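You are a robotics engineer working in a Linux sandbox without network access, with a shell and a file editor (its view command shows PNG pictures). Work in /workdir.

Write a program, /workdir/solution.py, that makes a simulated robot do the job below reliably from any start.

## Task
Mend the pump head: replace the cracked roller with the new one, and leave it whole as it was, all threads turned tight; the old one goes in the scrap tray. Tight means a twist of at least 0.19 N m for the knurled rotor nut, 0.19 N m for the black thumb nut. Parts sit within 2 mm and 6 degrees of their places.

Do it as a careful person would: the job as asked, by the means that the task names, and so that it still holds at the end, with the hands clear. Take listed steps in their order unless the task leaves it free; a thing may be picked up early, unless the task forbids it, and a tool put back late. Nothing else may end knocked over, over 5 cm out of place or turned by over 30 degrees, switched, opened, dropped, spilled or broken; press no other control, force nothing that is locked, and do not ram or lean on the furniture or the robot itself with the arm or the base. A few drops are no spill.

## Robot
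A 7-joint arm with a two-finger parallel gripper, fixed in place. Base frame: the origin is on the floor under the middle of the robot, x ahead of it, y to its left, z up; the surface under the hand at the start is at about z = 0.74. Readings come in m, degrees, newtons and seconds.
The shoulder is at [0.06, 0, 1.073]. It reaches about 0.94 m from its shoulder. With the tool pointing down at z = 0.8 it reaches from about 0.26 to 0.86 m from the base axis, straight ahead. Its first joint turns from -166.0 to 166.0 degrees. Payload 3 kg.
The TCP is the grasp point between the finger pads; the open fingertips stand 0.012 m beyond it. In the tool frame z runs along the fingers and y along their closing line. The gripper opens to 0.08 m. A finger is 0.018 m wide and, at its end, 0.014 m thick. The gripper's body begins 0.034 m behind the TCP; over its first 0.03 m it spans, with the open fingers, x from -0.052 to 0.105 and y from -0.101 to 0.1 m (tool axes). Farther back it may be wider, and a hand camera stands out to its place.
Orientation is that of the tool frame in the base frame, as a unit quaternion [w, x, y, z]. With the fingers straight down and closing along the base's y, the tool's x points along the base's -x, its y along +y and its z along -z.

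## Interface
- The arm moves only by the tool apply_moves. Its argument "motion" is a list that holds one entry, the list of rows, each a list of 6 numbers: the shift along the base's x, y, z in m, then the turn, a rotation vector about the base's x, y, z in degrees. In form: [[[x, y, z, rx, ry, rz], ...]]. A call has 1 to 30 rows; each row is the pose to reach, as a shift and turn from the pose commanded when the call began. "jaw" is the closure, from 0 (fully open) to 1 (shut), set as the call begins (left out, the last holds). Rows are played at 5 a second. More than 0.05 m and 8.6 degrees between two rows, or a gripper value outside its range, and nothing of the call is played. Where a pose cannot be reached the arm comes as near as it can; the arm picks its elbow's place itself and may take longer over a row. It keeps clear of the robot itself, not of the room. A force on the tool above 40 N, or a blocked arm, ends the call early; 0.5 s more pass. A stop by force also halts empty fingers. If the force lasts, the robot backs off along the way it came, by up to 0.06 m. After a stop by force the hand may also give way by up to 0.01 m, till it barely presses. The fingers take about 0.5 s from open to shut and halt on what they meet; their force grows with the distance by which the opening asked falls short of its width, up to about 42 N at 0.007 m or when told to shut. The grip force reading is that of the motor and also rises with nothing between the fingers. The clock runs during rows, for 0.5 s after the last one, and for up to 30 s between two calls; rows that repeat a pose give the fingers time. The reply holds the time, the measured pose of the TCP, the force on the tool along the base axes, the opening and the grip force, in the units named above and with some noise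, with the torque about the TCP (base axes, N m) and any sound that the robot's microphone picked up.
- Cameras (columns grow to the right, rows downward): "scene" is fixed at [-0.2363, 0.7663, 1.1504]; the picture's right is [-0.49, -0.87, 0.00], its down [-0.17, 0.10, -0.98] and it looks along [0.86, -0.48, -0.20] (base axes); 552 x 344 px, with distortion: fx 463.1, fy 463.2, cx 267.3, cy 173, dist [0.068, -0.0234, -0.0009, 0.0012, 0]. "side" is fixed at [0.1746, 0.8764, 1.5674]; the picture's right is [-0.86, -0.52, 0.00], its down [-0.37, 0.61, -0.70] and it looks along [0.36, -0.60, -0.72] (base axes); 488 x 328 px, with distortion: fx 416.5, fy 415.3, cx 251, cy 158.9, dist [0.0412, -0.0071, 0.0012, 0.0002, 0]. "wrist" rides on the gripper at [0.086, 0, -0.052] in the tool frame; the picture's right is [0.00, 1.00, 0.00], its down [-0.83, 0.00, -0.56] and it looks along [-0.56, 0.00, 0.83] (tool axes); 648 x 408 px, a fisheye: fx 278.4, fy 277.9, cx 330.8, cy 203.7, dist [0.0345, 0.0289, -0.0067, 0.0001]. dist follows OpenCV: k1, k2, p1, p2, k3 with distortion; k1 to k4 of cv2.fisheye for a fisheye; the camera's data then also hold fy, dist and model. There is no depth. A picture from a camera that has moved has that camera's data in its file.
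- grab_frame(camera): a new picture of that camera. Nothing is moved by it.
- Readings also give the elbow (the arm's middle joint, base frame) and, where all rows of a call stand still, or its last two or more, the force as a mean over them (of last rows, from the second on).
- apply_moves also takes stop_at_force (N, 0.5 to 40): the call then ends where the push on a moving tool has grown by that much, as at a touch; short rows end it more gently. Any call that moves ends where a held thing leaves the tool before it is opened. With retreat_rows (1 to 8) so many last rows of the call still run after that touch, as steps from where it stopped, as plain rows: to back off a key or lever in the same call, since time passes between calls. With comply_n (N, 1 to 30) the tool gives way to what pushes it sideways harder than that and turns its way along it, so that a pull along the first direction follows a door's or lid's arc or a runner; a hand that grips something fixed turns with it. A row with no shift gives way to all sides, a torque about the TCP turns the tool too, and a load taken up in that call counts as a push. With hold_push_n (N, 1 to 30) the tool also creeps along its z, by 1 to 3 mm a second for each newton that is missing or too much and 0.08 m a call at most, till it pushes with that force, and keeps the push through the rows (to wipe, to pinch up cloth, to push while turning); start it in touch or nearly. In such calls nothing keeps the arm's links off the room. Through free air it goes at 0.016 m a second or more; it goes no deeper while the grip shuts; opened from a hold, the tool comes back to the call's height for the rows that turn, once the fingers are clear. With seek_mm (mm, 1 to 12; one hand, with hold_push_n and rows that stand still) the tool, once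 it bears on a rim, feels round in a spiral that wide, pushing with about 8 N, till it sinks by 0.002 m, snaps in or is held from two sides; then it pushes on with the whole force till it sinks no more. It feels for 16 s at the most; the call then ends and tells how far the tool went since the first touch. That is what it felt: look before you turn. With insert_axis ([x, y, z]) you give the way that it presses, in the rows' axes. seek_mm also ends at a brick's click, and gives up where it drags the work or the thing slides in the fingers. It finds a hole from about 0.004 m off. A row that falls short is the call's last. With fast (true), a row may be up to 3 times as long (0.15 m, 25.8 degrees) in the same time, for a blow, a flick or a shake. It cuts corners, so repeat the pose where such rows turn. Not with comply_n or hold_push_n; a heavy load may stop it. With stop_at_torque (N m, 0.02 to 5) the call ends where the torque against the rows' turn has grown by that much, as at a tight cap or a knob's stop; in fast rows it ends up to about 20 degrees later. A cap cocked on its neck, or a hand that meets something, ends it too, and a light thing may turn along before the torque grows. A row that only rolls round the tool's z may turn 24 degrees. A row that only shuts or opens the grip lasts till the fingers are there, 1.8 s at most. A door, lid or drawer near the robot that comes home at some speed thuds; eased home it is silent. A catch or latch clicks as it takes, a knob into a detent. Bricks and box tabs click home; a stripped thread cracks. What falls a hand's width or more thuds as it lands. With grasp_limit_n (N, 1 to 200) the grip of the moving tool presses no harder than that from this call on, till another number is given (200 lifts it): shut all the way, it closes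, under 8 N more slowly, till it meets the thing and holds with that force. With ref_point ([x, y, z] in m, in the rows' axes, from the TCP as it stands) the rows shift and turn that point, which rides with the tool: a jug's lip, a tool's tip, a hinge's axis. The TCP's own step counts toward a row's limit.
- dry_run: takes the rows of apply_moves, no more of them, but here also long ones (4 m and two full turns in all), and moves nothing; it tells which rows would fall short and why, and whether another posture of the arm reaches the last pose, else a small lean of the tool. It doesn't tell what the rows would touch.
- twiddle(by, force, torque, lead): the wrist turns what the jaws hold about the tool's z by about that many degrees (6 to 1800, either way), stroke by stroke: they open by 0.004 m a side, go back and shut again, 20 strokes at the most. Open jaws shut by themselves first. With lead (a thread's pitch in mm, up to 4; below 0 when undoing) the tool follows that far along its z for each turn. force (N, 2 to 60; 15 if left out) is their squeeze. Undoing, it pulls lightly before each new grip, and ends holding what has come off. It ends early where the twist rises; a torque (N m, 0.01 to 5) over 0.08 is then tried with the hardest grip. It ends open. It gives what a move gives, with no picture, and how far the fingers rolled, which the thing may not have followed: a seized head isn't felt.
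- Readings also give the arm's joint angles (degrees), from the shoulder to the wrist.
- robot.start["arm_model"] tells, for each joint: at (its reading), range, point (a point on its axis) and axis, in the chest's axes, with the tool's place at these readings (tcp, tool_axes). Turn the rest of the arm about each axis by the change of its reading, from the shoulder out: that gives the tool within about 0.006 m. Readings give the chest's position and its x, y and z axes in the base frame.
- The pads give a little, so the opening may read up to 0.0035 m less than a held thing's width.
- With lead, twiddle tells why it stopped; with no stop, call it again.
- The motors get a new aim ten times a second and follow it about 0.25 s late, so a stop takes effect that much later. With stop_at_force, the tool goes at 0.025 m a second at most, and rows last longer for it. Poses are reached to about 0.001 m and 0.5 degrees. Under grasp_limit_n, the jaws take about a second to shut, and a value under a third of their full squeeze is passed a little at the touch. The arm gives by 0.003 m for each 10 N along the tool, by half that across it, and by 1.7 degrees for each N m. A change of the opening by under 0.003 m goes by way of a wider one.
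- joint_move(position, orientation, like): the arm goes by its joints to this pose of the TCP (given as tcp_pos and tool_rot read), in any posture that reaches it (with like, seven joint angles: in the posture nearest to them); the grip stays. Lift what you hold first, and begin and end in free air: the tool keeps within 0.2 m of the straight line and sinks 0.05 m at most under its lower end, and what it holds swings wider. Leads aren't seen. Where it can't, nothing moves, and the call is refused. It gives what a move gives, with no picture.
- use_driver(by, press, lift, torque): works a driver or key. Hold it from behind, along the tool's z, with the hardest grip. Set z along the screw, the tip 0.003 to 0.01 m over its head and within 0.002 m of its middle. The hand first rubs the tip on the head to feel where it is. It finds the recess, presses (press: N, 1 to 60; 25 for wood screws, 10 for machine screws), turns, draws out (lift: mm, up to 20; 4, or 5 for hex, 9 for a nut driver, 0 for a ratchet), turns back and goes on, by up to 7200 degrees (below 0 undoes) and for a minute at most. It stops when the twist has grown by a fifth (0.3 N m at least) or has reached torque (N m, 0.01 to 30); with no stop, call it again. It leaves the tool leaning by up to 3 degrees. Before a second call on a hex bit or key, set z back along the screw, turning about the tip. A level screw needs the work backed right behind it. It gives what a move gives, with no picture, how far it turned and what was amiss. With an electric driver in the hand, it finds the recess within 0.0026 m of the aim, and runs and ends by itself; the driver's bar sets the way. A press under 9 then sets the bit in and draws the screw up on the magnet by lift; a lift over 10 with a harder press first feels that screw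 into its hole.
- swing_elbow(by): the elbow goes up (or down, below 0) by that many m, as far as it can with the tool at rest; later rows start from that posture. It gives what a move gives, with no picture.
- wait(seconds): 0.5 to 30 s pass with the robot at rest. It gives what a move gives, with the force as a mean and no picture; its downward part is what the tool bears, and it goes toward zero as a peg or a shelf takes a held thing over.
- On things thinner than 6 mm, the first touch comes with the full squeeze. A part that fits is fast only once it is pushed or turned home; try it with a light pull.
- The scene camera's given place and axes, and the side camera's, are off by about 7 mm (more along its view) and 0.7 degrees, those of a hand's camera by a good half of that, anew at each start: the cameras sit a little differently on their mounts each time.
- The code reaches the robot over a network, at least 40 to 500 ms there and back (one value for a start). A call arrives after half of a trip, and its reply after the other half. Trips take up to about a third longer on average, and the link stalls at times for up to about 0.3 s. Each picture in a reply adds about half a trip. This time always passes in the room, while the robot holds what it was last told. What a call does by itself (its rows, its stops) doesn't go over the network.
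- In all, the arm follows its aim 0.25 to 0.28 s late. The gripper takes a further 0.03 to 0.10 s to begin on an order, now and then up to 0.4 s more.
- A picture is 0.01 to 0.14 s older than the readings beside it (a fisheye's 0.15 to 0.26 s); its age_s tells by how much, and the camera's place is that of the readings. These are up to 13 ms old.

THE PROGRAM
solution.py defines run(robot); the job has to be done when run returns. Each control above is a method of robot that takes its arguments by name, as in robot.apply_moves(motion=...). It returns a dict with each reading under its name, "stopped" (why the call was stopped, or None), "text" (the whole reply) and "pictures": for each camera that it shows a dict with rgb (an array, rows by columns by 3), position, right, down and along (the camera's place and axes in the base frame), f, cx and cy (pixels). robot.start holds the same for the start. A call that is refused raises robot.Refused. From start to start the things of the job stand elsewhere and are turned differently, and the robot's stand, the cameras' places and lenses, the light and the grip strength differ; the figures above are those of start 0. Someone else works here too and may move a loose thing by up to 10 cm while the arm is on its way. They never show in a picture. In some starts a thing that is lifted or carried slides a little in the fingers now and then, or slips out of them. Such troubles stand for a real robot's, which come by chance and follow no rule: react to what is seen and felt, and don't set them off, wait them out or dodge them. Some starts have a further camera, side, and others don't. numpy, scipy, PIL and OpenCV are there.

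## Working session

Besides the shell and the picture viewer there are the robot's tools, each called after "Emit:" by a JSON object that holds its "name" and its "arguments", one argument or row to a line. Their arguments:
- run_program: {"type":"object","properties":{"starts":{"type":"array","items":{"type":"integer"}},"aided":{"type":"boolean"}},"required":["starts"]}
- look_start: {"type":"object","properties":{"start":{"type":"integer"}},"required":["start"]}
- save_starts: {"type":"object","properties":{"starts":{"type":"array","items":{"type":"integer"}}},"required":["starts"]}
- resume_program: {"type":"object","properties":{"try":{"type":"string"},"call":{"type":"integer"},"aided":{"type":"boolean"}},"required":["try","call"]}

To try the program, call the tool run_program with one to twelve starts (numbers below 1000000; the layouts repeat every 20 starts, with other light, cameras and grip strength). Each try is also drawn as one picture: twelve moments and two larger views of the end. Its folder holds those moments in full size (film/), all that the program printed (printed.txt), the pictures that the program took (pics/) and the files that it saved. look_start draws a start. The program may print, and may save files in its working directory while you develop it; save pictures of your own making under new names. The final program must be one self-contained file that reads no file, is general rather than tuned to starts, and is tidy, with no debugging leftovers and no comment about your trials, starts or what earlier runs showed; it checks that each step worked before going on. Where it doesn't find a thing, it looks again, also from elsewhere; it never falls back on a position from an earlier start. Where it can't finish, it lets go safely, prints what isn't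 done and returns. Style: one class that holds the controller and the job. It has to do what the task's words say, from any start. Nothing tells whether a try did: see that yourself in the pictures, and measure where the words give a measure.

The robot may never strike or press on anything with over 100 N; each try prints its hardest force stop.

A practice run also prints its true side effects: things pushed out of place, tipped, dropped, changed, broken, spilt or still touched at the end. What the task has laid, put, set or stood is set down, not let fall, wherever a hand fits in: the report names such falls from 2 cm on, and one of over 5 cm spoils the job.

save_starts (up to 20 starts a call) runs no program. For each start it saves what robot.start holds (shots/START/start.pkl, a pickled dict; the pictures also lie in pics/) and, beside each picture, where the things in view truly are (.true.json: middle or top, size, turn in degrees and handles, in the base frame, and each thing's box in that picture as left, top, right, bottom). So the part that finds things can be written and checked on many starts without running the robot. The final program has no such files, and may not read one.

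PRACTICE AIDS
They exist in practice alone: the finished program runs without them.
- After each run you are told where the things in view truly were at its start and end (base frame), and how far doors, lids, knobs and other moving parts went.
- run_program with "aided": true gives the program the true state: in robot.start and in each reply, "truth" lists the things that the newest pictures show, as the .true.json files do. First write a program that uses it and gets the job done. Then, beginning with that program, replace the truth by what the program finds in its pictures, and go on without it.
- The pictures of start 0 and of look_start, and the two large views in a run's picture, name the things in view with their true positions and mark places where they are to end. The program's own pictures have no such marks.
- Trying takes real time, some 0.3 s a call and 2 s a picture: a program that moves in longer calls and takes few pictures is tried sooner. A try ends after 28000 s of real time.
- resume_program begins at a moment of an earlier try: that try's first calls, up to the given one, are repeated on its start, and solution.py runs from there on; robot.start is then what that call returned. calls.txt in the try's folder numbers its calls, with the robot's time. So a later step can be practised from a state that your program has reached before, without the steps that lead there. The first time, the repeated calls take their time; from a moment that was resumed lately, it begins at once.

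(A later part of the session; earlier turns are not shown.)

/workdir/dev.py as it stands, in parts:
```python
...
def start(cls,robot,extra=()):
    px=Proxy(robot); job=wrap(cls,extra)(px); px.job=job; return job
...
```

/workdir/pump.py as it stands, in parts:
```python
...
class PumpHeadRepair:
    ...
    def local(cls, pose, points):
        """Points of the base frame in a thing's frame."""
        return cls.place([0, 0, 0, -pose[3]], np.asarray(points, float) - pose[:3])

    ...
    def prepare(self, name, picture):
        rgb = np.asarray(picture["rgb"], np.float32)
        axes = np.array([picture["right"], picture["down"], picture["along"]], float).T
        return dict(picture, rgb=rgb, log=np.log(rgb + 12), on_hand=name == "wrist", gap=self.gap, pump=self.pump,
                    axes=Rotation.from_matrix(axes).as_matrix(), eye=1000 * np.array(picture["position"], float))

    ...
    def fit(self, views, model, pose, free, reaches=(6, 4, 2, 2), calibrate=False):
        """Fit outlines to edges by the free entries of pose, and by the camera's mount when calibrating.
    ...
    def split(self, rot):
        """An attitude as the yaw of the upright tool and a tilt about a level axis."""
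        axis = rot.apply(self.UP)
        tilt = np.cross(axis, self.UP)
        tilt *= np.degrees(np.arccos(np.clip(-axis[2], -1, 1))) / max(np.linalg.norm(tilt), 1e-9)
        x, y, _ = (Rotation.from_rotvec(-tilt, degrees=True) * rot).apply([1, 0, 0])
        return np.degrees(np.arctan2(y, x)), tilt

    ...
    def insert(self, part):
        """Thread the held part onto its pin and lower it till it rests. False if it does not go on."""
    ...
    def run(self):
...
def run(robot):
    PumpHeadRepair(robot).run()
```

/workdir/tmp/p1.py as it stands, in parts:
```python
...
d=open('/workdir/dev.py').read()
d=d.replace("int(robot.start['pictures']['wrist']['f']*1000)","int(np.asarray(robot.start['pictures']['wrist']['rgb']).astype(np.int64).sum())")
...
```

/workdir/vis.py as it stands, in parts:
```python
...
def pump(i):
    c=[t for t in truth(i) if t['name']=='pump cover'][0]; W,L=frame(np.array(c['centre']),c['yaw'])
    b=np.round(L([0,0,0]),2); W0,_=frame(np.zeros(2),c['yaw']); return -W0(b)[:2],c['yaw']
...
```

Emit:
{"name": "run_program", "arguments": {
  "starts": [212,213,214,215,216,217,218,219,220,221,222,231]
}}

```text
start 212: the program ran to its end; ended at 1560 s after 821 calls; force stops 2, the hardest at 40 N; side effects: none; picture: runs/040_start212/film.png
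truly, at the start (base frame, m): roller middle [0.598, 0.358, 0.831], turned -45.0 degrees; roller middle [0.555, 0.346, 0.831], turned -45.0 degrees; roller middle [0.464, 0.278, 0.753], turned 40.0 degrees; rotor plate middle [0.584, 0.343, 0.853], turned -45.0 degrees; pump cover middle [0.58, 0.339, 0.899], turned -45.0 degrees; nylon spacer middle [0.531, 0.388, 0.897], turned -45.0 degrees; nylon spacer middle [0.629, 0.291, 0.897], turned -45.0 degrees; knurled rotor nut middle [0.58, 0.339, 0.868], turned -45.0 degrees; black thumb nut middle [0.531, 0.388, 0.907], turned -45.0 degrees; black thumb nut middle [0.629, 0.291, 0.907], turned -45.0 degrees; cracked roller middle [0.587, 0.314, 0.831], turned -45.0 degrees; scrap top [0.683, 0.166, 0.744], turned -154.0 degrees
truly, at the end (base frame, m): roller middle [0.597, 0.357, 0.831], turned -45.0 degrees; roller middle [0.554, 0.346, 0.831], turned -45.0 degrees; roller middle [0.556, 0.295, 0.823], turned 113.0 degrees; rotor plate middle [0.482, 0.193, 0.748], turned 0.0 degrees; pump cover middle [0.297, 0.32, 0.751], turned -45.0 degrees; nylon spacer middle [0.478, 0.093, 0.744], turned -45.0 degrees; nylon spacer middle [0.53, 0.041, 0.744], turned -45.0 degrees; knurled rotor nut middle [0.424, 0.249, 0.746], turned 22.0 degrees; black thumb nut middle [0.38, 0.192, 0.746], turned 150.0 degrees; black thumb nut middle [0.618, 0.013, 0.746], turned -147.0 degrees; cracked roller middle [0.687, 0.163, 0.757], turned -78.0 degrees; scrap top [0.683, 0.168, 0.744], turned -155.0 degrees; roller pump middle [0.579, 0.339, 0.826], turned -45.0 degrees; spares dish middle [0.424, 0.467, 0.746], turned -39.0 degrees
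the thumb nut slipped out of the fingers
the new roller slipped out of the fingers
Stopped: the new roller is lost or lies where the fingers cannot get at it. Not done: fit the new roller; fit the rotor plate; fit the rotor nut; fit the cover; fit the spacer; fit the spacer; fit the thumb nut; fit the thumb nut.

start 213: the program ran to its end; ended at 1477 s after 821 calls; force stops 0; side effects: none; picture: runs/040_start213/film.png
truly, at the start (base frame, m): roller middle [0.634, 0.322, 0.831], turned -45.0 degrees; roller middle [0.59, 0.311, 0.831], turned -45.0 degrees; roller middle [0.41, 0.313, 0.753], turned 2.0 degrees; rotor plate middle [0.619, 0.308, 0.853], turned -45.0 degrees; pump cover middle [0.615, 0.304, 0.899], turned -45.0 degrees; nylon spacer middle [0.566, 0.353, 0.897], turned -45.0 degrees; nylon spacer middle [0.664, 0.255, 0.897], turned -45.0 degrees; knurled rotor nut middle [0.615, 0.304, 0.868], turned -45.0 degrees; black thumb nut middle [0.566, 0.353, 0.907], turned -45.0 degrees; black thumb nut middle [0.664, 0.255, 0.907], turned -45.0 degrees; cracked roller middle [0.622, 0.279, 0.831], turned -45.0 degrees; scrap top [0.663, 0.071, 0.744], turned -20.0 degrees; roller pump middle [0.615, 0.304, 0.826], turned -45.0 degrees; spares dish middle [0.46, 0.431, 0.746], turned -39.0 degrees; scrap tray middle [0.663, 0.071, 0.751], turned -20.0 degrees
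truly, at the end (base frame, m): roller middle [0.633, 0.322, 0.831], turned -45.0 degrees; roller middle [0.59, 0.31, 0.831], turned -45.0 degrees; roller middle [0.621, 0.278, 0.831], turned 92.0 degrees; rotor plate middle [0.619, 0.307, 0.853], turned -46.0 degrees; pump cover middle [0.616, 0.303, 0.899], turned -45.0 degrees; nylon spacer middle [0.566, 0.352, 0.897], turned -44.0 degrees; nylon spacer middle [0.664, 0.255, 0.897], turned -45.0 degrees; knurled rotor nut middle [0.615, 0.303, 0.868], turned 152.0 degrees; black thumb nut middle [0.566, 0.352, 0.907], turned -75.0 degrees; black thumb nut middle [0.664, 0.254, 0.907], turned -174.0 degrees; cracked roller middle [0.663, 0.071, 0.757], turned -135.0 degrees; scrap top [0.663, 0.071, 0.744], turned -20.0 degrees; roller pump middle [0.615, 0.303, 0.826], turned -45.0 degrees; spares dish middle [0.46, 0.431, 0.746], turned -39.0 degrees; pump leaflet middle [0.831, 0.462, 0.873], turned -51.0 degrees; scrap tray middle [0.663, 0.071, 0.751], turned -20.0 degrees
The pump head is mended.

start 214: the program ran to its end; ended at 1750 s after 1040 calls; force stops 0; side effects: none; picture: runs/040_start214/film.png
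truly, at the start (base frame, m): roller middle [0.563, 0.393, 0.831], turned -45.0 degrees; roller middle [0.519, 0.381, 0.831], turned -45.0 degrees; roller middle [0.611, 0.499, 0.753], turned 179.0 degrees; rotor plate middle [0.548, 0.378, 0.853], turned -45.0 degrees; pump cover middle [0.544, 0.375, 0.899], turned -45.0 degrees; nylon spacer middle [0.496, 0.424, 0.897], turned -45.0 degrees; nylon spacer middle [0.593, 0.326, 0.897], turned -45.0 degrees; knurled rotor nut middle [0.544, 0.375, 0.868], turned -45.0 degrees; black thumb nut middle [0.496, 0.424, 0.907], turned -45.0 degrees; black thumb nut middle [0.593, 0.326, 0.907], turned -45.0 degrees; cracked roller middle [0.551, 0.35, 0.831], turned -45.0 degrees; scrap top [0.698, 0.187, 0.744], turned -64.0 degrees
truly, at the end (base frame, m): roller middle [0.562, 0.392, 0.831], turned -45.0 degrees; roller middle [0.518, 0.381, 0.831], turned -45.0 degrees; roller middle [0.55, 0.349, 0.831], turned 74.0 degrees; rotor plate middle [0.547, 0.377, 0.853], turned -45.0 degrees; pump cover middle [0.543, 0.373, 0.899], turned -45.0 degrees; nylon spacer middle [0.495, 0.423, 0.897], turned -45.0 degrees; nylon spacer middle [0.592, 0.324, 0.897], turned -45.0 degrees; knurled rotor nut middle [0.544, 0.374, 0.868], turned 133.0 degrees; black thumb nut middle [0.495, 0.423, 0.907], turned 127.0 degrees; black thumb nut middle [0.592, 0.325, 0.907], turned -79.0 degrees; cracked roller middle [0.698, 0.188, 0.757], turned -136.0 degrees; scrap top [0.698, 0.187, 0.744], turned -64.0 degrees; roller pump middle [0.544, 0.374, 0.826], turned -45.0 degrees; spares dish middle [0.389, 0.502, 0.746], turned -39.0 degrees; pump leaflet middle [0.746, 0.597, 0.873], turned -49.0 degrees; scrap tray middle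 [0.698, 0.187, 0.751], turned -64.0 degrees
the thumb nut slipped out of the fingers
the cover slipped out of the fingers
the rotor plate slipped out of the fingers
the rotor plate slipped out of the fingers
The pump head is mended.

start 215: the program ran to its end; ended at 1447 s after 876 calls; force stops 0; side effects: none; picture: runs/040_start215/film.png
truly, at the start (base frame, m): roller middle [0.669, 0.429, 0.831], turned -45.0 degrees; roller middle [0.625, 0.417, 0.831], turned -45.0 degrees; roller middle [0.434, 0.44, 0.753], turned 13.0 degrees; rotor plate middle [0.654, 0.414, 0.853], turned -45.0 degrees; pump cover middle [0.651, 0.41, 0.899], turned -45.0 degrees; nylon spacer middle [0.699, 0.361, 0.897], turned -45.0 degrees; knurled rotor nut middle [0.651, 0.41, 0.868], turned -45.0 degrees; black thumb nut middle [0.602, 0.459, 0.907], turned -45.0 degrees; black thumb nut middle [0.699, 0.361, 0.907], turned -45.0 degrees; cracked roller middle [0.657, 0.385, 0.831], turned -45.0 degrees; scrap top [0.766, 0.26, 0.744], turned -72.0 degrees
truly, at the end (base frame, m): roller middle [0.669, 0.427, 0.831], turned -46.0 degrees; roller middle [0.625, 0.416, 0.831], turned -46.0 degrees; roller middle [0.656, 0.384, 0.831], turned 103.0 degrees; rotor plate middle [0.654, 0.413, 0.853], turned -46.0 degrees; pump cover middle [0.651, 0.409, 0.899], turned -46.0 degrees; nylon spacer middle [0.699, 0.359, 0.897], turned -45.0 degrees; knurled rotor nut middle [0.65, 0.409, 0.868], turned 172.0 degrees; black thumb nut middle [0.602, 0.458, 0.907], turned -170.0 degrees; black thumb nut middle [0.698, 0.359, 0.907], turned -169.0 degrees; cracked roller middle [0.768, 0.26, 0.757], turned -15.0 degrees; scrap top [0.766,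 0.26, 0.744], turned -72.0 degrees; roller pump middle [0.65, 0.409, 0.826], turned -46.0 degrees; pump leaflet middle [0.744, 0.604, 0.873], turned -48.0 degrees; spares dish middle [0.495, 0.537, 0.746], turned -39.0 degrees; scrap tray middle [0.766, 0.26, 0.751], turned -72.0 degrees
The pump head is mended.

start 216: the program ran to its end; ended at 1725 s after 1012 calls; force stops 0; side effects: none; picture: runs/040_start216/film.png
truly, at the start (base frame, m): roller middle [0.634, 0.393, 0.831], turned -45.0 degrees; roller middle [0.59, 0.381, 0.831], turned -45.0 degrees; roller middle [0.397, 0.336, 0.757], turned 126.0 degrees; rotor plate middle [0.619, 0.378, 0.853], turned -45.0 degrees; pump cover middle [0.615, 0.375, 0.899], turned -45.0 degrees; nylon spacer middle [0.566, 0.424, 0.897], turned -45.0 degrees; nylon spacer middle [0.664, 0.326, 0.897], turned -45.0 degrees; knurled rotor nut middle [0.615, 0.375, 0.868], turned -45.0 degrees; black thumb nut middle [0.566, 0.424, 0.907], turned -45.0 degrees; black thumb nut middle [0.664, 0.326, 0.907], turned -45.0 degrees; cracked roller middle [0.622, 0.35, 0.831], turned -45.0 degrees; scrap top [0.69, 0.151, 0.744], turned -54.0 degrees; spares dish middle [0.424, 0.344, 0.746], turned -72.0 degrees
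truly, at the end (base frame, m): roller middle [0.634, 0.392, 0.831], turned -45.0 degrees; roller middle [0.59, 0.381, 0.831], turned -45.0 degrees; roller middle [0.622, 0.349, 0.831], turned -149.0 degrees; rotor plate middle [0.619, 0.378, 0.853], turned -45.0 degrees; pump cover middle [0.615, 0.373, 0.899], turned -45.0 degrees; nylon spacer middle [0.566, 0.423, 0.897], turned -12.0 degrees; nylon spacer middle [0.664, 0.325, 0.897], turned -3.0 degrees; knurled rotor nut middle [0.615, 0.374, 0.868], turned -24.0 degrees; black thumb nut middle [0.566, 0.423, 0.907], turned -90.0 degrees; black thumb nut middle [0.664, 0.326, 0.907], turned 149.0 degrees; cracked roller middle [0.692, 0.154, 0.757], turned -134.0 degrees; scrap top [0.691, 0.152, 0.744], turned -53.0 degrees; roller pump middle [0.615, 0.374, 0.826], turned -45.0 degrees; spares dish middle [0.424, 0.344, 0.746], turned -72.0 degrees; pump leaflet middle [0.822, 0.552, 0.873], turned -58.0 degrees; scrap tray middle [0.691, 0.152, 0.751], turned -53.0 degrees
the rotor nut slipped out of the fingers
The pump head is mended.

start 217: the program ran to its end; ended at 1347 s after 819 calls; force stops 0; side effects: none; picture: runs/040_start217/film.png
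truly, at the start (base frame, m): roller middle [0.626, -0.17, 0.831], turned -90.0 degrees; roller middle [0.587, -0.147, 0.831], turned -90.0 degrees; roller middle [0.583, 0.071, 0.757], turned -120.0 degrees; rotor plate middle [0.605, -0.17, 0.853], turned -90.0 degrees; pump cover middle [0.6, -0.17, 0.899], turned -90.0 degrees; nylon spacer middle [0.6, -0.101, 0.897], turned -90.0 degrees; nylon spacer middle [0.6, -0.239, 0.897], turned -90.0 degrees; knurled rotor nut middle [0.6, -0.17, 0.868], turned -90.0 degrees; black thumb nut middle [0.6, -0.101, 0.907], turned -90.0 degrees; black thumb nut middle [0.6, -0.239, 0.907], turned -90.0 degrees; cracked roller middle [0.587, -0.193, 0.831], turned -90.0 degrees; scrap top [0.542, -0.452, 0.744], turned -74.0 degrees; spares dish middle [0.558, 0.055, 0.746], turned -102.0 degrees; roller pump middle [0.6, -0.17, 0.826], turned -90.0 degrees
truly, at the end (base frame, m): roller middle [0.625, -0.17, 0.831], turned -90.0 degrees; roller middle [0.586, -0.148, 0.831], turned -90.0 degrees; roller middle [0.585, -0.193, 0.831], turned -30.0 degrees; rotor plate middle [0.604, -0.17, 0.853], turned -89.0 degrees; pump cover middle [0.598, -0.171, 0.899], turned -90.0 degrees; nylon spacer middle [0.598, -0.102, 0.897], turned -89.0 degrees; nylon spacer middle [0.598, -0.239, 0.897], turned -90.0 degrees; knurled rotor nut middle [0.598, -0.17, 0.868], turned 147.0 degrees; black thumb nut middle [0.598, -0.101, 0.907], turned -61.0 degrees; black thumb nut middle [0.599, -0.239, 0.907], turned -132.0 degrees; cracked roller middle [0.541, -0.455, 0.757], turned -180.0 degrees; scrap top [0.542, -0.452, 0.744], turned -74.0 degrees; roller pump middle [0.598, -0.17, 0.826], turned -90.0 degrees; pump leaflet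 middle [0.814, -0.062, 0.873], turned -93.0 degrees; spares dish middle [0.558, 0.055, 0.746], turned -102.0 degrees
The pump head is mended.

start 218: the program ran to its end; ended at 1609 s after 830 calls; force stops 0; side effects: none; picture: runs/040_start218/film.png
truly, at the start (base frame, m): roller middle [0.17, 0.626, 0.831], turned 0.0 degrees; roller middle [0.148, 0.587, 0.831], turned 0.0 degrees; roller middle [0.15, 0.493, 0.753], turned 6.0 degrees; rotor plate middle [0.17, 0.605, 0.853], turned 0.0 degrees; pump cover middle [0.17, 0.6, 0.899], turned 0.0 degrees; nylon spacer middle [0.101, 0.6, 0.897], turned 0.0 degrees; nylon spacer middle [0.239, 0.6, 0.897], turned 0.0 degrees; knurled rotor nut middle [0.17, 0.6, 0.868], turned 0.0 degrees; black thumb nut middle [0.101, 0.6, 0.907], turned 0.0 degrees; black thumb nut middle [0.239, 0.6, 0.907], turned 0.0 degrees; cracked roller middle [0.193, 0.587, 0.831], turned 0.0 degrees; scrap top [0.434, 0.623, 0.744], turned -29.0 degrees
truly, at the end (base frame, m): roller middle [0.165, 0.623, 0.831], turned 0.0 degrees; roller middle [0.143, 0.584, 0.831], turned 0.0 degrees; roller middle [0.188, 0.584, 0.831], turned 96.0 degrees; rotor plate middle [0.166, 0.602, 0.853], turned 0.0 degrees; pump cover middle [0.166, 0.597, 0.899], turned 0.0 degrees; nylon spacer middle [0.097, 0.596, 0.897], turned 2.0 degrees; nylon spacer middle [0.235, 0.597, 0.897], turned 0.0 degrees; knurled rotor nut middle [0.165, 0.597, 0.868], turned -145.0 degrees; black thumb nut middle [0.096, 0.597, 0.907], turned -8.0 degrees; black thumb nut middle [0.234, 0.597, 0.907], turned -39.0 degrees; cracked roller middle [0.434, 0.624, 0.757], turned -90.0 degrees; scrap top [0.434, 0.623, 0.744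], turned -29.0 degrees; roller pump middle [0.165, 0.597, 0.826], turned 0.0 degrees; spares dish middle [-0.03, 0.58, 0.746], turned 6.0 degrees; pump leaflet middle [0.112, 0.894, 0.873], turned 3.0 degrees
The pump head is mended.

start 219: the program ran to its end; ended at 1585 s after 894 calls; force stops 0; side effects: none; picture: runs/040_start219/film.png
truly, at the start (base frame, m): roller middle [0.726, -0.02, 0.831], turned -90.0 degrees; roller middle [0.687, 0.003, 0.831], turned -90.0 degrees; roller middle [0.861, 0.166, 0.753], turned 71.0 degrees; rotor plate middle [0.705, -0.02, 0.853], turned -90.0 degrees; pump cover middle [0.7, -0.02, 0.899], turned -90.0 degrees; nylon spacer middle [0.7, 0.049, 0.897], turned -90.0 degrees; nylon spacer middle [0.7, -0.089, 0.897], turned -90.0 degrees; knurled rotor nut middle [0.7, -0.02, 0.868], turned -90.0 degrees; black thumb nut middle [0.7, 0.049, 0.907], turned -90.0 degrees; black thumb nut middle [0.7, -0.089, 0.907], turned -90.0 degrees; cracked roller middle [0.687, -0.043, 0.831], turned -90.0 degrees; scrap top [0.622, -0.194, 0.744], turned 6.0 degrees; scrap tray middle [0.622, -0.194, 0.751], turned 6.0 degrees; roller pump middle [0.7, -0.02, 0.826], turned -90.0 degrees
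truly, at the end (base frame, m): roller middle [0.725, -0.02, 0.831], turned -90.0 degrees; roller middle [0.686, 0.002, 0.831], turned -90.0 degrees; roller middle [0.686, -0.043, 0.831], turned 146.0 degrees; rotor plate middle [0.705, -0.02, 0.853], turned -90.0 degrees; pump cover middle [0.699, -0.021, 0.899], turned -90.0 degrees; nylon spacer middle [0.699, 0.048, 0.897], turned -90.0 degrees; nylon spacer middle [0.699, -0.09, 0.897], turned -99.0 degrees; knurled rotor nut middle [0.699, -0.02, 0.868], turned 124.0 degrees; black thumb nut middle [0.699, 0.049, 0.907], turned -143.0 degrees; black thumb nut middle [0.7, -0.089, 0.907], turned 143.0 degrees; cracked roller middle [0.623, -0.194, 0.757], turned -120.0 degrees; scrap top [0.622, -0.194, 0.744], turned 6.0 degrees; roller pump middle [0.699, -0.02, 0.826], turned -90.0 degrees; spares dish middle [0.68, 0.18, 0.746], turned -84.0 degrees; pump leaflet middle [0.971, -0.1, 0.873], turned -103.0 degrees; scrap tray middle [0.622, -0.194, 0.751], turned 6.0 degrees
the spacer slipped out of the fingers
The pump head is mended.

start 220: the program ran to its end; ended at 1423 s after 827 calls; force stops 0; side effects: none; picture: runs/040_start220/film.png
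truly, at the start (base frame, m): roller middle [0.634, 0.464, 0.831], turned -45.0 degrees; roller middle [0.59, 0.452, 0.831], turned -45.0 degrees; roller middle [0.463, 0.345, 0.753], turned 147.0 degrees; rotor plate middle [0.619, 0.449, 0.853], turned -45.0 degrees; pump cover middle [0.615, 0.445, 0.899], turned -45.0 degrees; nylon spacer middle [0.566, 0.494, 0.897], turned -45.0 degrees; nylon spacer middle [0.664, 0.397, 0.897], turned -45.0 degrees; knurled rotor nut middle [0.615, 0.445, 0.868], turned -45.0 degrees; black thumb nut middle [0.566, 0.494, 0.907], turned -45.0 degrees; black thumb nut middle [0.664, 0.397, 0.907], turned -45.0 degrees; cracked roller middle [0.622, 0.42, 0.831], turned -45.0 degrees; scrap top [0.702, 0.193, 0.744], turned -57.0 degrees
truly, at the end (base frame, m): roller middle [0.632, 0.462, 0.831], turned -45.0 degrees; roller middle [0.589, 0.451, 0.831], turned -45.0 degrees; roller middle [0.621, 0.419, 0.831], turned -124.0 degrees; rotor plate middle [0.618, 0.447, 0.853], turned -45.0 degrees; pump cover middle [0.615, 0.443, 0.899], turned -46.0 degrees; nylon spacer middle [0.566, 0.493, 0.897], turned -44.0 degrees; nylon spacer middle [0.663, 0.394, 0.897], turned -49.0 degrees; knurled rotor nut middle [0.614, 0.444, 0.868], turned -176.0 degrees; black thumb nut middle [0.566, 0.493, 0.907], turned -88.0 degrees; black thumb nut middle [0.663, 0.395, 0.907], turned -174.0 degrees; cracked roller middle [0.703, 0.193, 0.757], turned -135.0 degrees; scrap top [0.702, 0.193, 0.744], turned -57.0 degrees; roller pump middle [0.614, 0.444, 0.826], turned -45.0 degrees; pump leaflet middle [0.729, 0.608, 0.873], turned -44.0 degrees; spares dish middle [0.46, 0.573, 0.746], turned -39.0 degrees
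The pump head is mended.

start 221: the program ran to its end; ended at 1371 s after 825 calls; force stops 0; side effects: none; picture: runs/040_start221/film.png
truly, at the start (base frame, m): roller middle [0.563, 0.393, 0.831], turned -45.0 degrees; roller middle [0.519, 0.381, 0.831], turned -45.0 degrees; roller middle [0.252, 0.548, 0.753], turned -64.0 degrees; rotor plate middle [0.548, 0.378, 0.853], turned -45.0 degrees; pump cover middle [0.544, 0.375, 0.899], turned -45.0 degrees; nylon spacer middle [0.496, 0.424, 0.897], turned -45.0 degrees; knurled rotor nut middle [0.544, 0.375, 0.868], turned -45.0 degrees; black thumb nut middle [0.496, 0.424, 0.907], turned -45.0 degrees; black thumb nut middle [0.593, 0.326, 0.907], turned -45.0 degrees; cracked roller middle [0.551, 0.35, 0.831], turned -45.0 degrees; scrap top [0.662, 0.183, 0.744], turned -43.0 degrees
truly, at the end (base frame, m): roller middle [0.562, 0.391, 0.831], turned -45.0 degrees; roller middle [0.518, 0.38, 0.831], turned -45.0 degrees; roller middle [0.55, 0.348, 0.831], turned 27.0 degrees; rotor plate middle [0.547, 0.377, 0.853], turned -46.0 degrees; pump cover middle [0.544, 0.373, 0.899], turned -45.0 degrees; nylon spacer middle [0.591, 0.324, 0.897], turned -45.0 degrees; knurled rotor nut middle [0.543, 0.373, 0.868], turned 152.0 degrees; black thumb nut middle [0.495, 0.422, 0.907], turned -59.0 degrees; black thumb nut middle [0.592, 0.324, 0.907], turned -82.0 degrees; cracked roller middle [0.662, 0.183, 0.757], turned -135.0 degrees; scrap top [0.662, 0.183, 0.744], turned -43.0 degrees; roller pump middle [0.543, 0.373, 0.826], turned -45.0 degrees; pump leaflet middle [0.67, 0.598, 0.873], turned -34.0 degrees; spares dish middle [0.389, 0.502, 0.746],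 turned -39.0 degrees; scrap tray middle [0.662, 0.183, 0.751], turned -43.0 degrees
The pump head is mended.

start 222: the program ran to its end; ended at 1469 s after 821 calls; force stops 0; side effects: none; picture: runs/040_start222/film.png
truly, at the start (base frame, m): roller middle [0.598, 0.358, 0.831], turned -45.0 degrees; roller middle [0.555, 0.346, 0.831], turned -45.0 degrees; roller middle [0.638, 0.494, 0.753], turned -26.0 degrees; rotor plate middle [0.584, 0.343, 0.853], turned -45.0 degrees; pump cover middle [0.58, 0.339, 0.899], turned -45.0 degrees; nylon spacer middle [0.531, 0.388, 0.897], turned -45.0 degrees; nylon spacer middle [0.629, 0.291, 0.897], turned -45.0 degrees; knurled rotor nut middle [0.58, 0.339, 0.868], turned -45.0 degrees; black thumb nut middle [0.531, 0.388, 0.907], turned -45.0 degrees; black thumb nut middle [0.629, 0.291, 0.907], turned -45.0 degrees; cracked roller middle [0.587, 0.314, 0.831], turned -45.0 degrees; scrap top [0.76, 0.203, 0.744], turned -30.0 degrees; spares dish middle [0.424, 0.467, 0.746], turned -39.0 degrees
truly, at the end (base frame, m): roller middle [0.598, 0.356, 0.831], turned -44.0 degrees; roller middle [0.554, 0.344, 0.831], turned -44.0 degrees; roller middle [0.587, 0.312, 0.831], turned 94.0 degrees; rotor plate middle [0.583, 0.341, 0.853], turned -44.0 degrees; pump cover middle [0.58, 0.337, 0.899], turned -44.0 degrees; nylon spacer middle [0.53, 0.385, 0.897], turned -38.0 degrees; nylon spacer middle [0.629, 0.289, 0.897], turned -40.0 degrees; knurled rotor nut middle [0.579, 0.338, 0.868], turned 148.0 degrees; black thumb nut middle [0.53, 0.386, 0.907], turned -61.0 degrees; black thumb nut middle [0.629, 0.29, 0.907], turned -85.0 degrees; cracked roller middle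 [0.763, 0.201, 0.757], turned -134.0 degrees; scrap top [0.76, 0.203, 0.744], turned -30.0 degrees; roller pump middle [0.579, 0.338, 0.826], turned -44.0 degrees; spares dish middle [0.424, 0.467, 0.746], turned -39.0 degrees; pump leaflet middle [0.7, 0.643, 0.873], turned -44.0 degrees; scrap tray middle [0.76, 0.203, 0.751], turned -30.0 degrees
The pump head is mended.

start 231: the program ran to its end; ended at 1641 s after 845 calls; force stops 0; side effects: none; picture: runs/040_start231/film.png
truly, at the start (base frame, m): roller middle [0.12, 0.626, 0.831], turned 0.0 degrees; roller middle [0.098, 0.587, 0.831], turned 0.0 degrees; roller middle [0.094, 0.47, 0.753], turned -12.0 degrees; rotor plate middle [0.12, 0.605, 0.853], turned 0.0 degrees; pump cover middle [0.12, 0.6, 0.899], turned 0.0 degrees; nylon spacer middle [0.051, 0.6, 0.897], turned 0.0 degrees; nylon spacer middle [0.189, 0.6, 0.897], turned 0.0 degrees; knurled rotor nut middle [0.12, 0.6, 0.868], turned 0.0 degrees; black thumb nut middle [0.051, 0.6, 0.907], turned 0.0 degrees; black thumb nut middle [0.189, 0.6, 0.907], turned 0.0 degrees; cracked roller middle [0.143, 0.587, 0.831], turned 0.0 degrees; scrap top [0.372, 0.695, 0.744], turned 12.0 degrees; spares dish middle [-0.08, 0.58, 0.746], turned 6.0 degrees; roller pump middle [0.12, 0.6, 0.826], turned 0.0 degrees
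truly, at the end (base frame, m): roller middle [0.12, 0.625, 0.831], turned 0.0 degrees; roller middle [0.098, 0.587, 0.831], turned 0.0 degrees; roller middle [0.143, 0.586, 0.831], turned 76.0 degrees; rotor plate middle [0.12, 0.605, 0.853], turned 0.0 degrees; pump cover middle [0.121, 0.599, 0.899], turned 0.0 degrees; nylon spacer middle [0.052, 0.599, 0.897], turned -3.0 degrees; nylon spacer middle [0.19, 0.6, 0.897], turned 0.0 degrees; knurled rotor nut middle [0.12, 0.599, 0.868], turned -137.0 degrees; black thumb nut middle [0.051, 0.599, 0.907], turned -19.0 degrees; black thumb nut middle [0.189, 0.6, 0.907], turned -35.0 degrees; cracked roller middle [0.375, 0.695, 0.757], turned -90.0 degrees; scrap top [0.372, 0.695, 0.744], turned 12.0 degrees; roller pump middle [0.12, 0.599, 0.826], turned 0.0 degrees; spares dish middle [-0.08, 0.58, 0.746], turned 6.0 degrees; pump leaflet middle [0.168, 0.897, 0.873], turned -2.0 degrees
The pump head is mended.
```

```bash
cd /workdir && grep -nE "stop|left|force" runs/040_start212/calls.txt | head; sed -n '1,3p;520,524p' runs/040_start212/calls.txt; ls runs/040_start212/pics | wc -l; ls runs/040_start212/pics | tail -4; cat runs/040_start212/pics/$(ls runs/040_start212/pics | grep json | tail -1)
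```

```text
1 4.2 s apply_moves
2 5.5 s wait
3 5.7 s grab_frame
520 978.1 s apply_moves
521 984.8 s apply_moves
522 988.1 s apply_moves
523 989.2 s apply_moves
524 991.2 s apply_moves
314
883_wrist.json
883_wrist.png
886_wrist.json
886_wrist.png
{"position": [0.2884, 0.2234, 1.006], "right": [-0.6985, 0.7156, 0.0061], "down": [0.5951, 0.576, 0.5604], "along": [0.3976, 0.3951, -0.8282], "f": 278.4, "cx": 330.8, "cy": 203.7, "fy": 277.9, "dist": [0.0345, 0.0289, -0.0067, 0.0001], "model": "fisheye", "age_s": 0.233}
```

View /workdir/runs/040_start212/film.png

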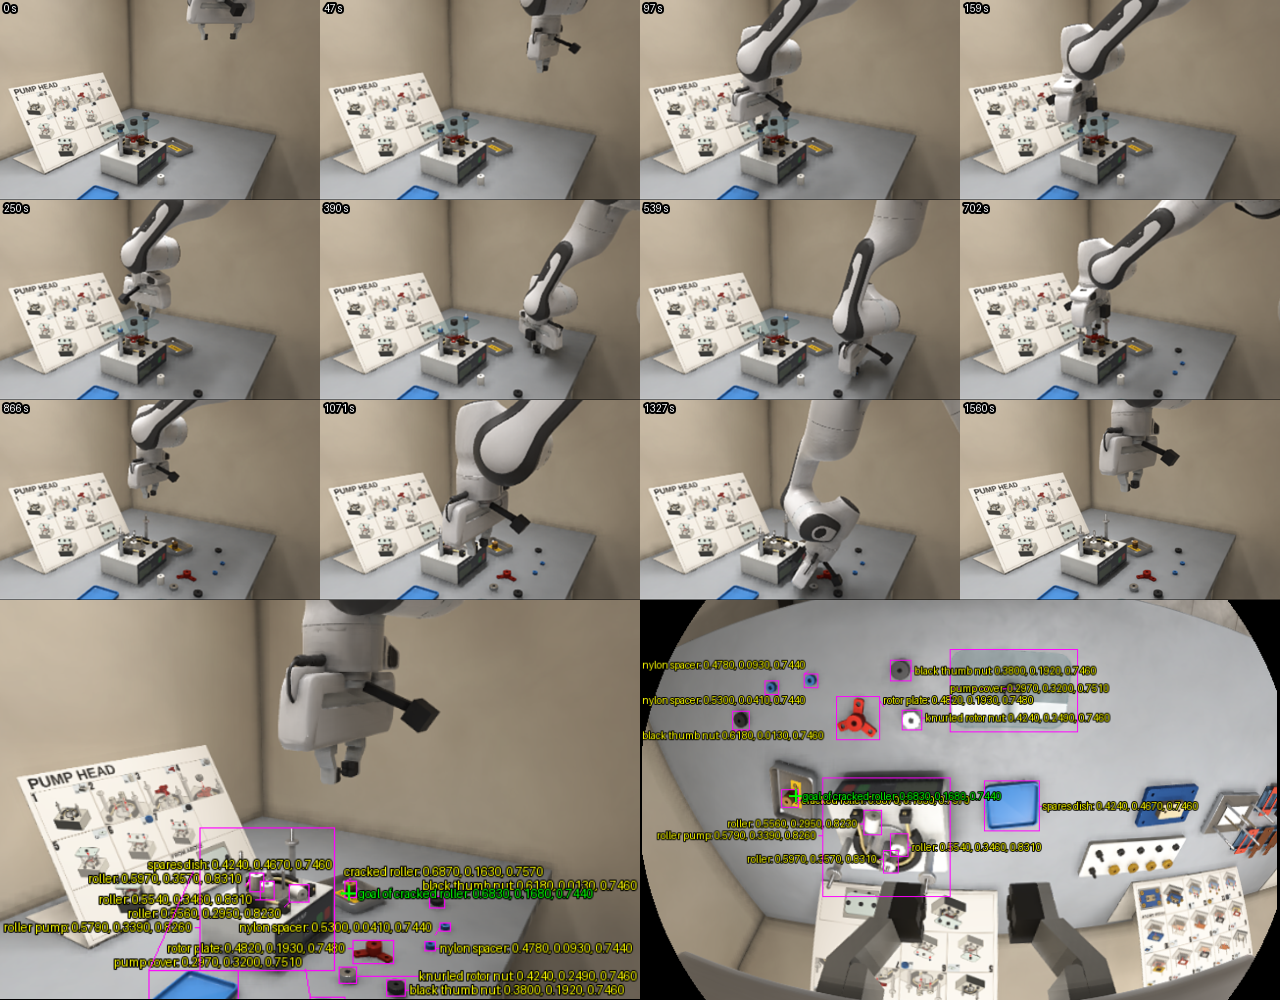

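```bash
cd /workdir && cat > tmp/u.py <<'P'
"""A job with the calibration of an unaided run, rebuilt from its pictures."""
import sys; sys.path.insert(0,'/workdir')
import glob,json,pickle,cv2,numpy as np,pump
np.set_printoptions(precision=1,suppress=True,linewidth=200)
def load(run,guess):
    st=pickle.load(open('/workdir/shots/%d/start.pkl'%(int(run.split('start')[1])%20),'rb'))
    class R: start=st; Refused=Exception
    j=pump.PumpHeadRepair(R); j.gap=36
    j.files=sorted(glob.glob(f'/workdir/runs/{run}/pics/*wrist.png'),key=lambda f:int(f.split('/')[-1].split('_')[0]))
    j.calls=[int(l.split()[0]) for l in open(f'/workdir/runs/{run}/calls.txt') if 'grab' in l]
    j.times=[float(l.split()[1]) for l in open(f'/workdir/runs/{run}/calls.txt') if 'grab' in l]
    vs=[view(j,n) for n in range(2,9)]
    pose,_=j.fit(vs[:1],j.heads_outline,np.array(guess,float),(0,1,3),(8,5,3))
    pose,_=j.fit(vs,j.heads_outline,pose,(0,1,3),(16,12,8,5),calibrate=True)
    j.pump,q=j.fit(vs,j.heads_outline+j.body_outline,pose,(0,1,2,3),(4,3,2,2),calibrate=True)
    return j
def view(j,n):
    f=j.files[n]; d=json.load(open(f[:-4]+'.json')); d['rgb']=cv2.imread(f)[:,:,::-1].copy(); return j.prepare('wrist',d)
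P
python3 - <<'P'
import sys; sys.path.insert(0,'/workdir/tmp')
import u,numpy as np
j=u.load('040_start212',[580,339,740,315]); print(j.pump,j.mount,len(j.files),len(j.calls))
off=len(j.files)-len(j.calls)
print(';'.join('%d c%d t%d %s'%(n,j.calls[n-off],j.times[n-off],j.local(j.pump,u.view(j,n)['eye']).round().astype(int).tolist()) for n in range(off,len(j.files)) if 840<j.times[n-off]<1420))
P
```

```text
[579.8 339.6 739.2 314.8] [ 0.4 -0.5  1.1 -0.2 -0.3 -0. ] 155 154
71 c451 t848 [256, -111, 188];72 c458 t864 [-1, -87, 267];73 c461 t867 [94, -88, 293];74 c464 t871 [-95, -87, 291];75 c467 t875 [-39, -212, 266];76 c470 t878 [53, -313, 266];77 c475 t890 [-39, -218, 123];78 c487 t914 [121, -264, 267];79 c492 t925 [121, -263, 135];80 c502 t944 [0, -88, 267];81 c510 t962 [0, -88, 267];82 c513 t965 [96, -88, 292];83 c516 t969 [-96, -87, 293];84 c519 t975 [127, -313, 267];85 c527 t994 [-1, -88, 266];86 c530 t997 [95, -87, 292];87 c533 t1001 [-95, -87, 292];88 c536 t1007 [127, -313, 268];89 c551 t1049 [258, -339, 267];90 c554 t1052 [258, -339, 267];91 c557 t1057 [-1, -328, 382];92 c560 t1061 [-152, -305, 269];93 c566 t1073 [-206, -307, 267];94 c569 t1078 [198, -309, 381];95 c572 t1085 [-90, -10, 267];96 c575 t1089 [178, -108, 382];97 c578 t1094 [-2, -107, 381];98 c581 t1099 [193, -119, 266];99 c586 t1111 [115, -111, 135];100 c590 t1118 [128, -313, 267];101 c602 t1147 [192, -155, 267];102 c605 t1150 [192, -155, 267];103 c608 t1155 [-1, -326, 383];104 c611 t1159 [-152, -305, 268];105 c614 t1163 [-116, -306, 267];106 c617 t1167 [198, -308, 383];107 c620 t1173 [-89, -9, 267];108 c623 t1178 [178, -107, 382];109 c626 t1182 [-1, -106, 382];110 c629 t1187 [192, -117, 266];111 c632 t1191 [113, -36, 267];112 c635 t1195 [-202, -105, 382];113 c638 t1200 [-241, -305, 382];114 c641 t1204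 [-253, -289, 268];115 c644 t1208 [-123, -289, 268];116 c647 t1212 [-1, -86, 268];117 c650 t1215 [94, -87, 292];118 c653 t1219 [-97, -86, 294];119 c656 t1224 [128, -313, 267];120 c668 t1254 [0, -87, 267];121 c671 t1257 [94, -87, 291];122 c674 t1261 [-96, -87, 292];123 c677 t1266 [127, -314, 267];124 c689 t1295 [0, -88, 267];125 c692 t1299 [95, -88, 292];126 c695 t1303 [-94, -86, 291];127 c698 t1307 [128, -313, 266];128 c710 t1337 [-1, -88, 266];129 c713 t1341 [95, -88, 292];130 c716 t1345 [-96, -86, 290];131 c719 t1349 [128, -314, 267];132 c731 t1382 [0, -87, 268];133 c734 t1385 [95, -88, 293];134 c737 t1389 [-95, -87, 292];135 c740 t1394 [128, -313, 268]
```

```bash
cd /workdir; cmp solution.py pump.py && cmp pump.py old/pump_v11.py && echo same; wc pump.py; ls; ls runs 2>/dev/null | tail -30
```

```text
same
 1311  8618 72032 pump.py
__pycache__
base0.py
cal0.py
dev.py
dr.py
drop1.py
ed.py
ins.py
lg.sh
lib.py
mkdev.sh
mkt.sh
mos.py
mv.sh
off.py
old
pics
pump.py
rec.sh
runs
shots
solution.py
start0
t.py
tmp
tq.py
v1.py
vis.py
033_start166
034_start163
035_start163
036_start167
036_start168
036_start169
036_start170
036_start171
036_start172
036_start173
036_start174
036_start175
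036_start176
036_start177
036_start178
037_start170
038_start170
039_start167
040_start212
040_start213
040_start214
040_start215
040_start216
040_start217
040_start218
040_start219
040_start220
040_start221
040_start222
040_start231
```

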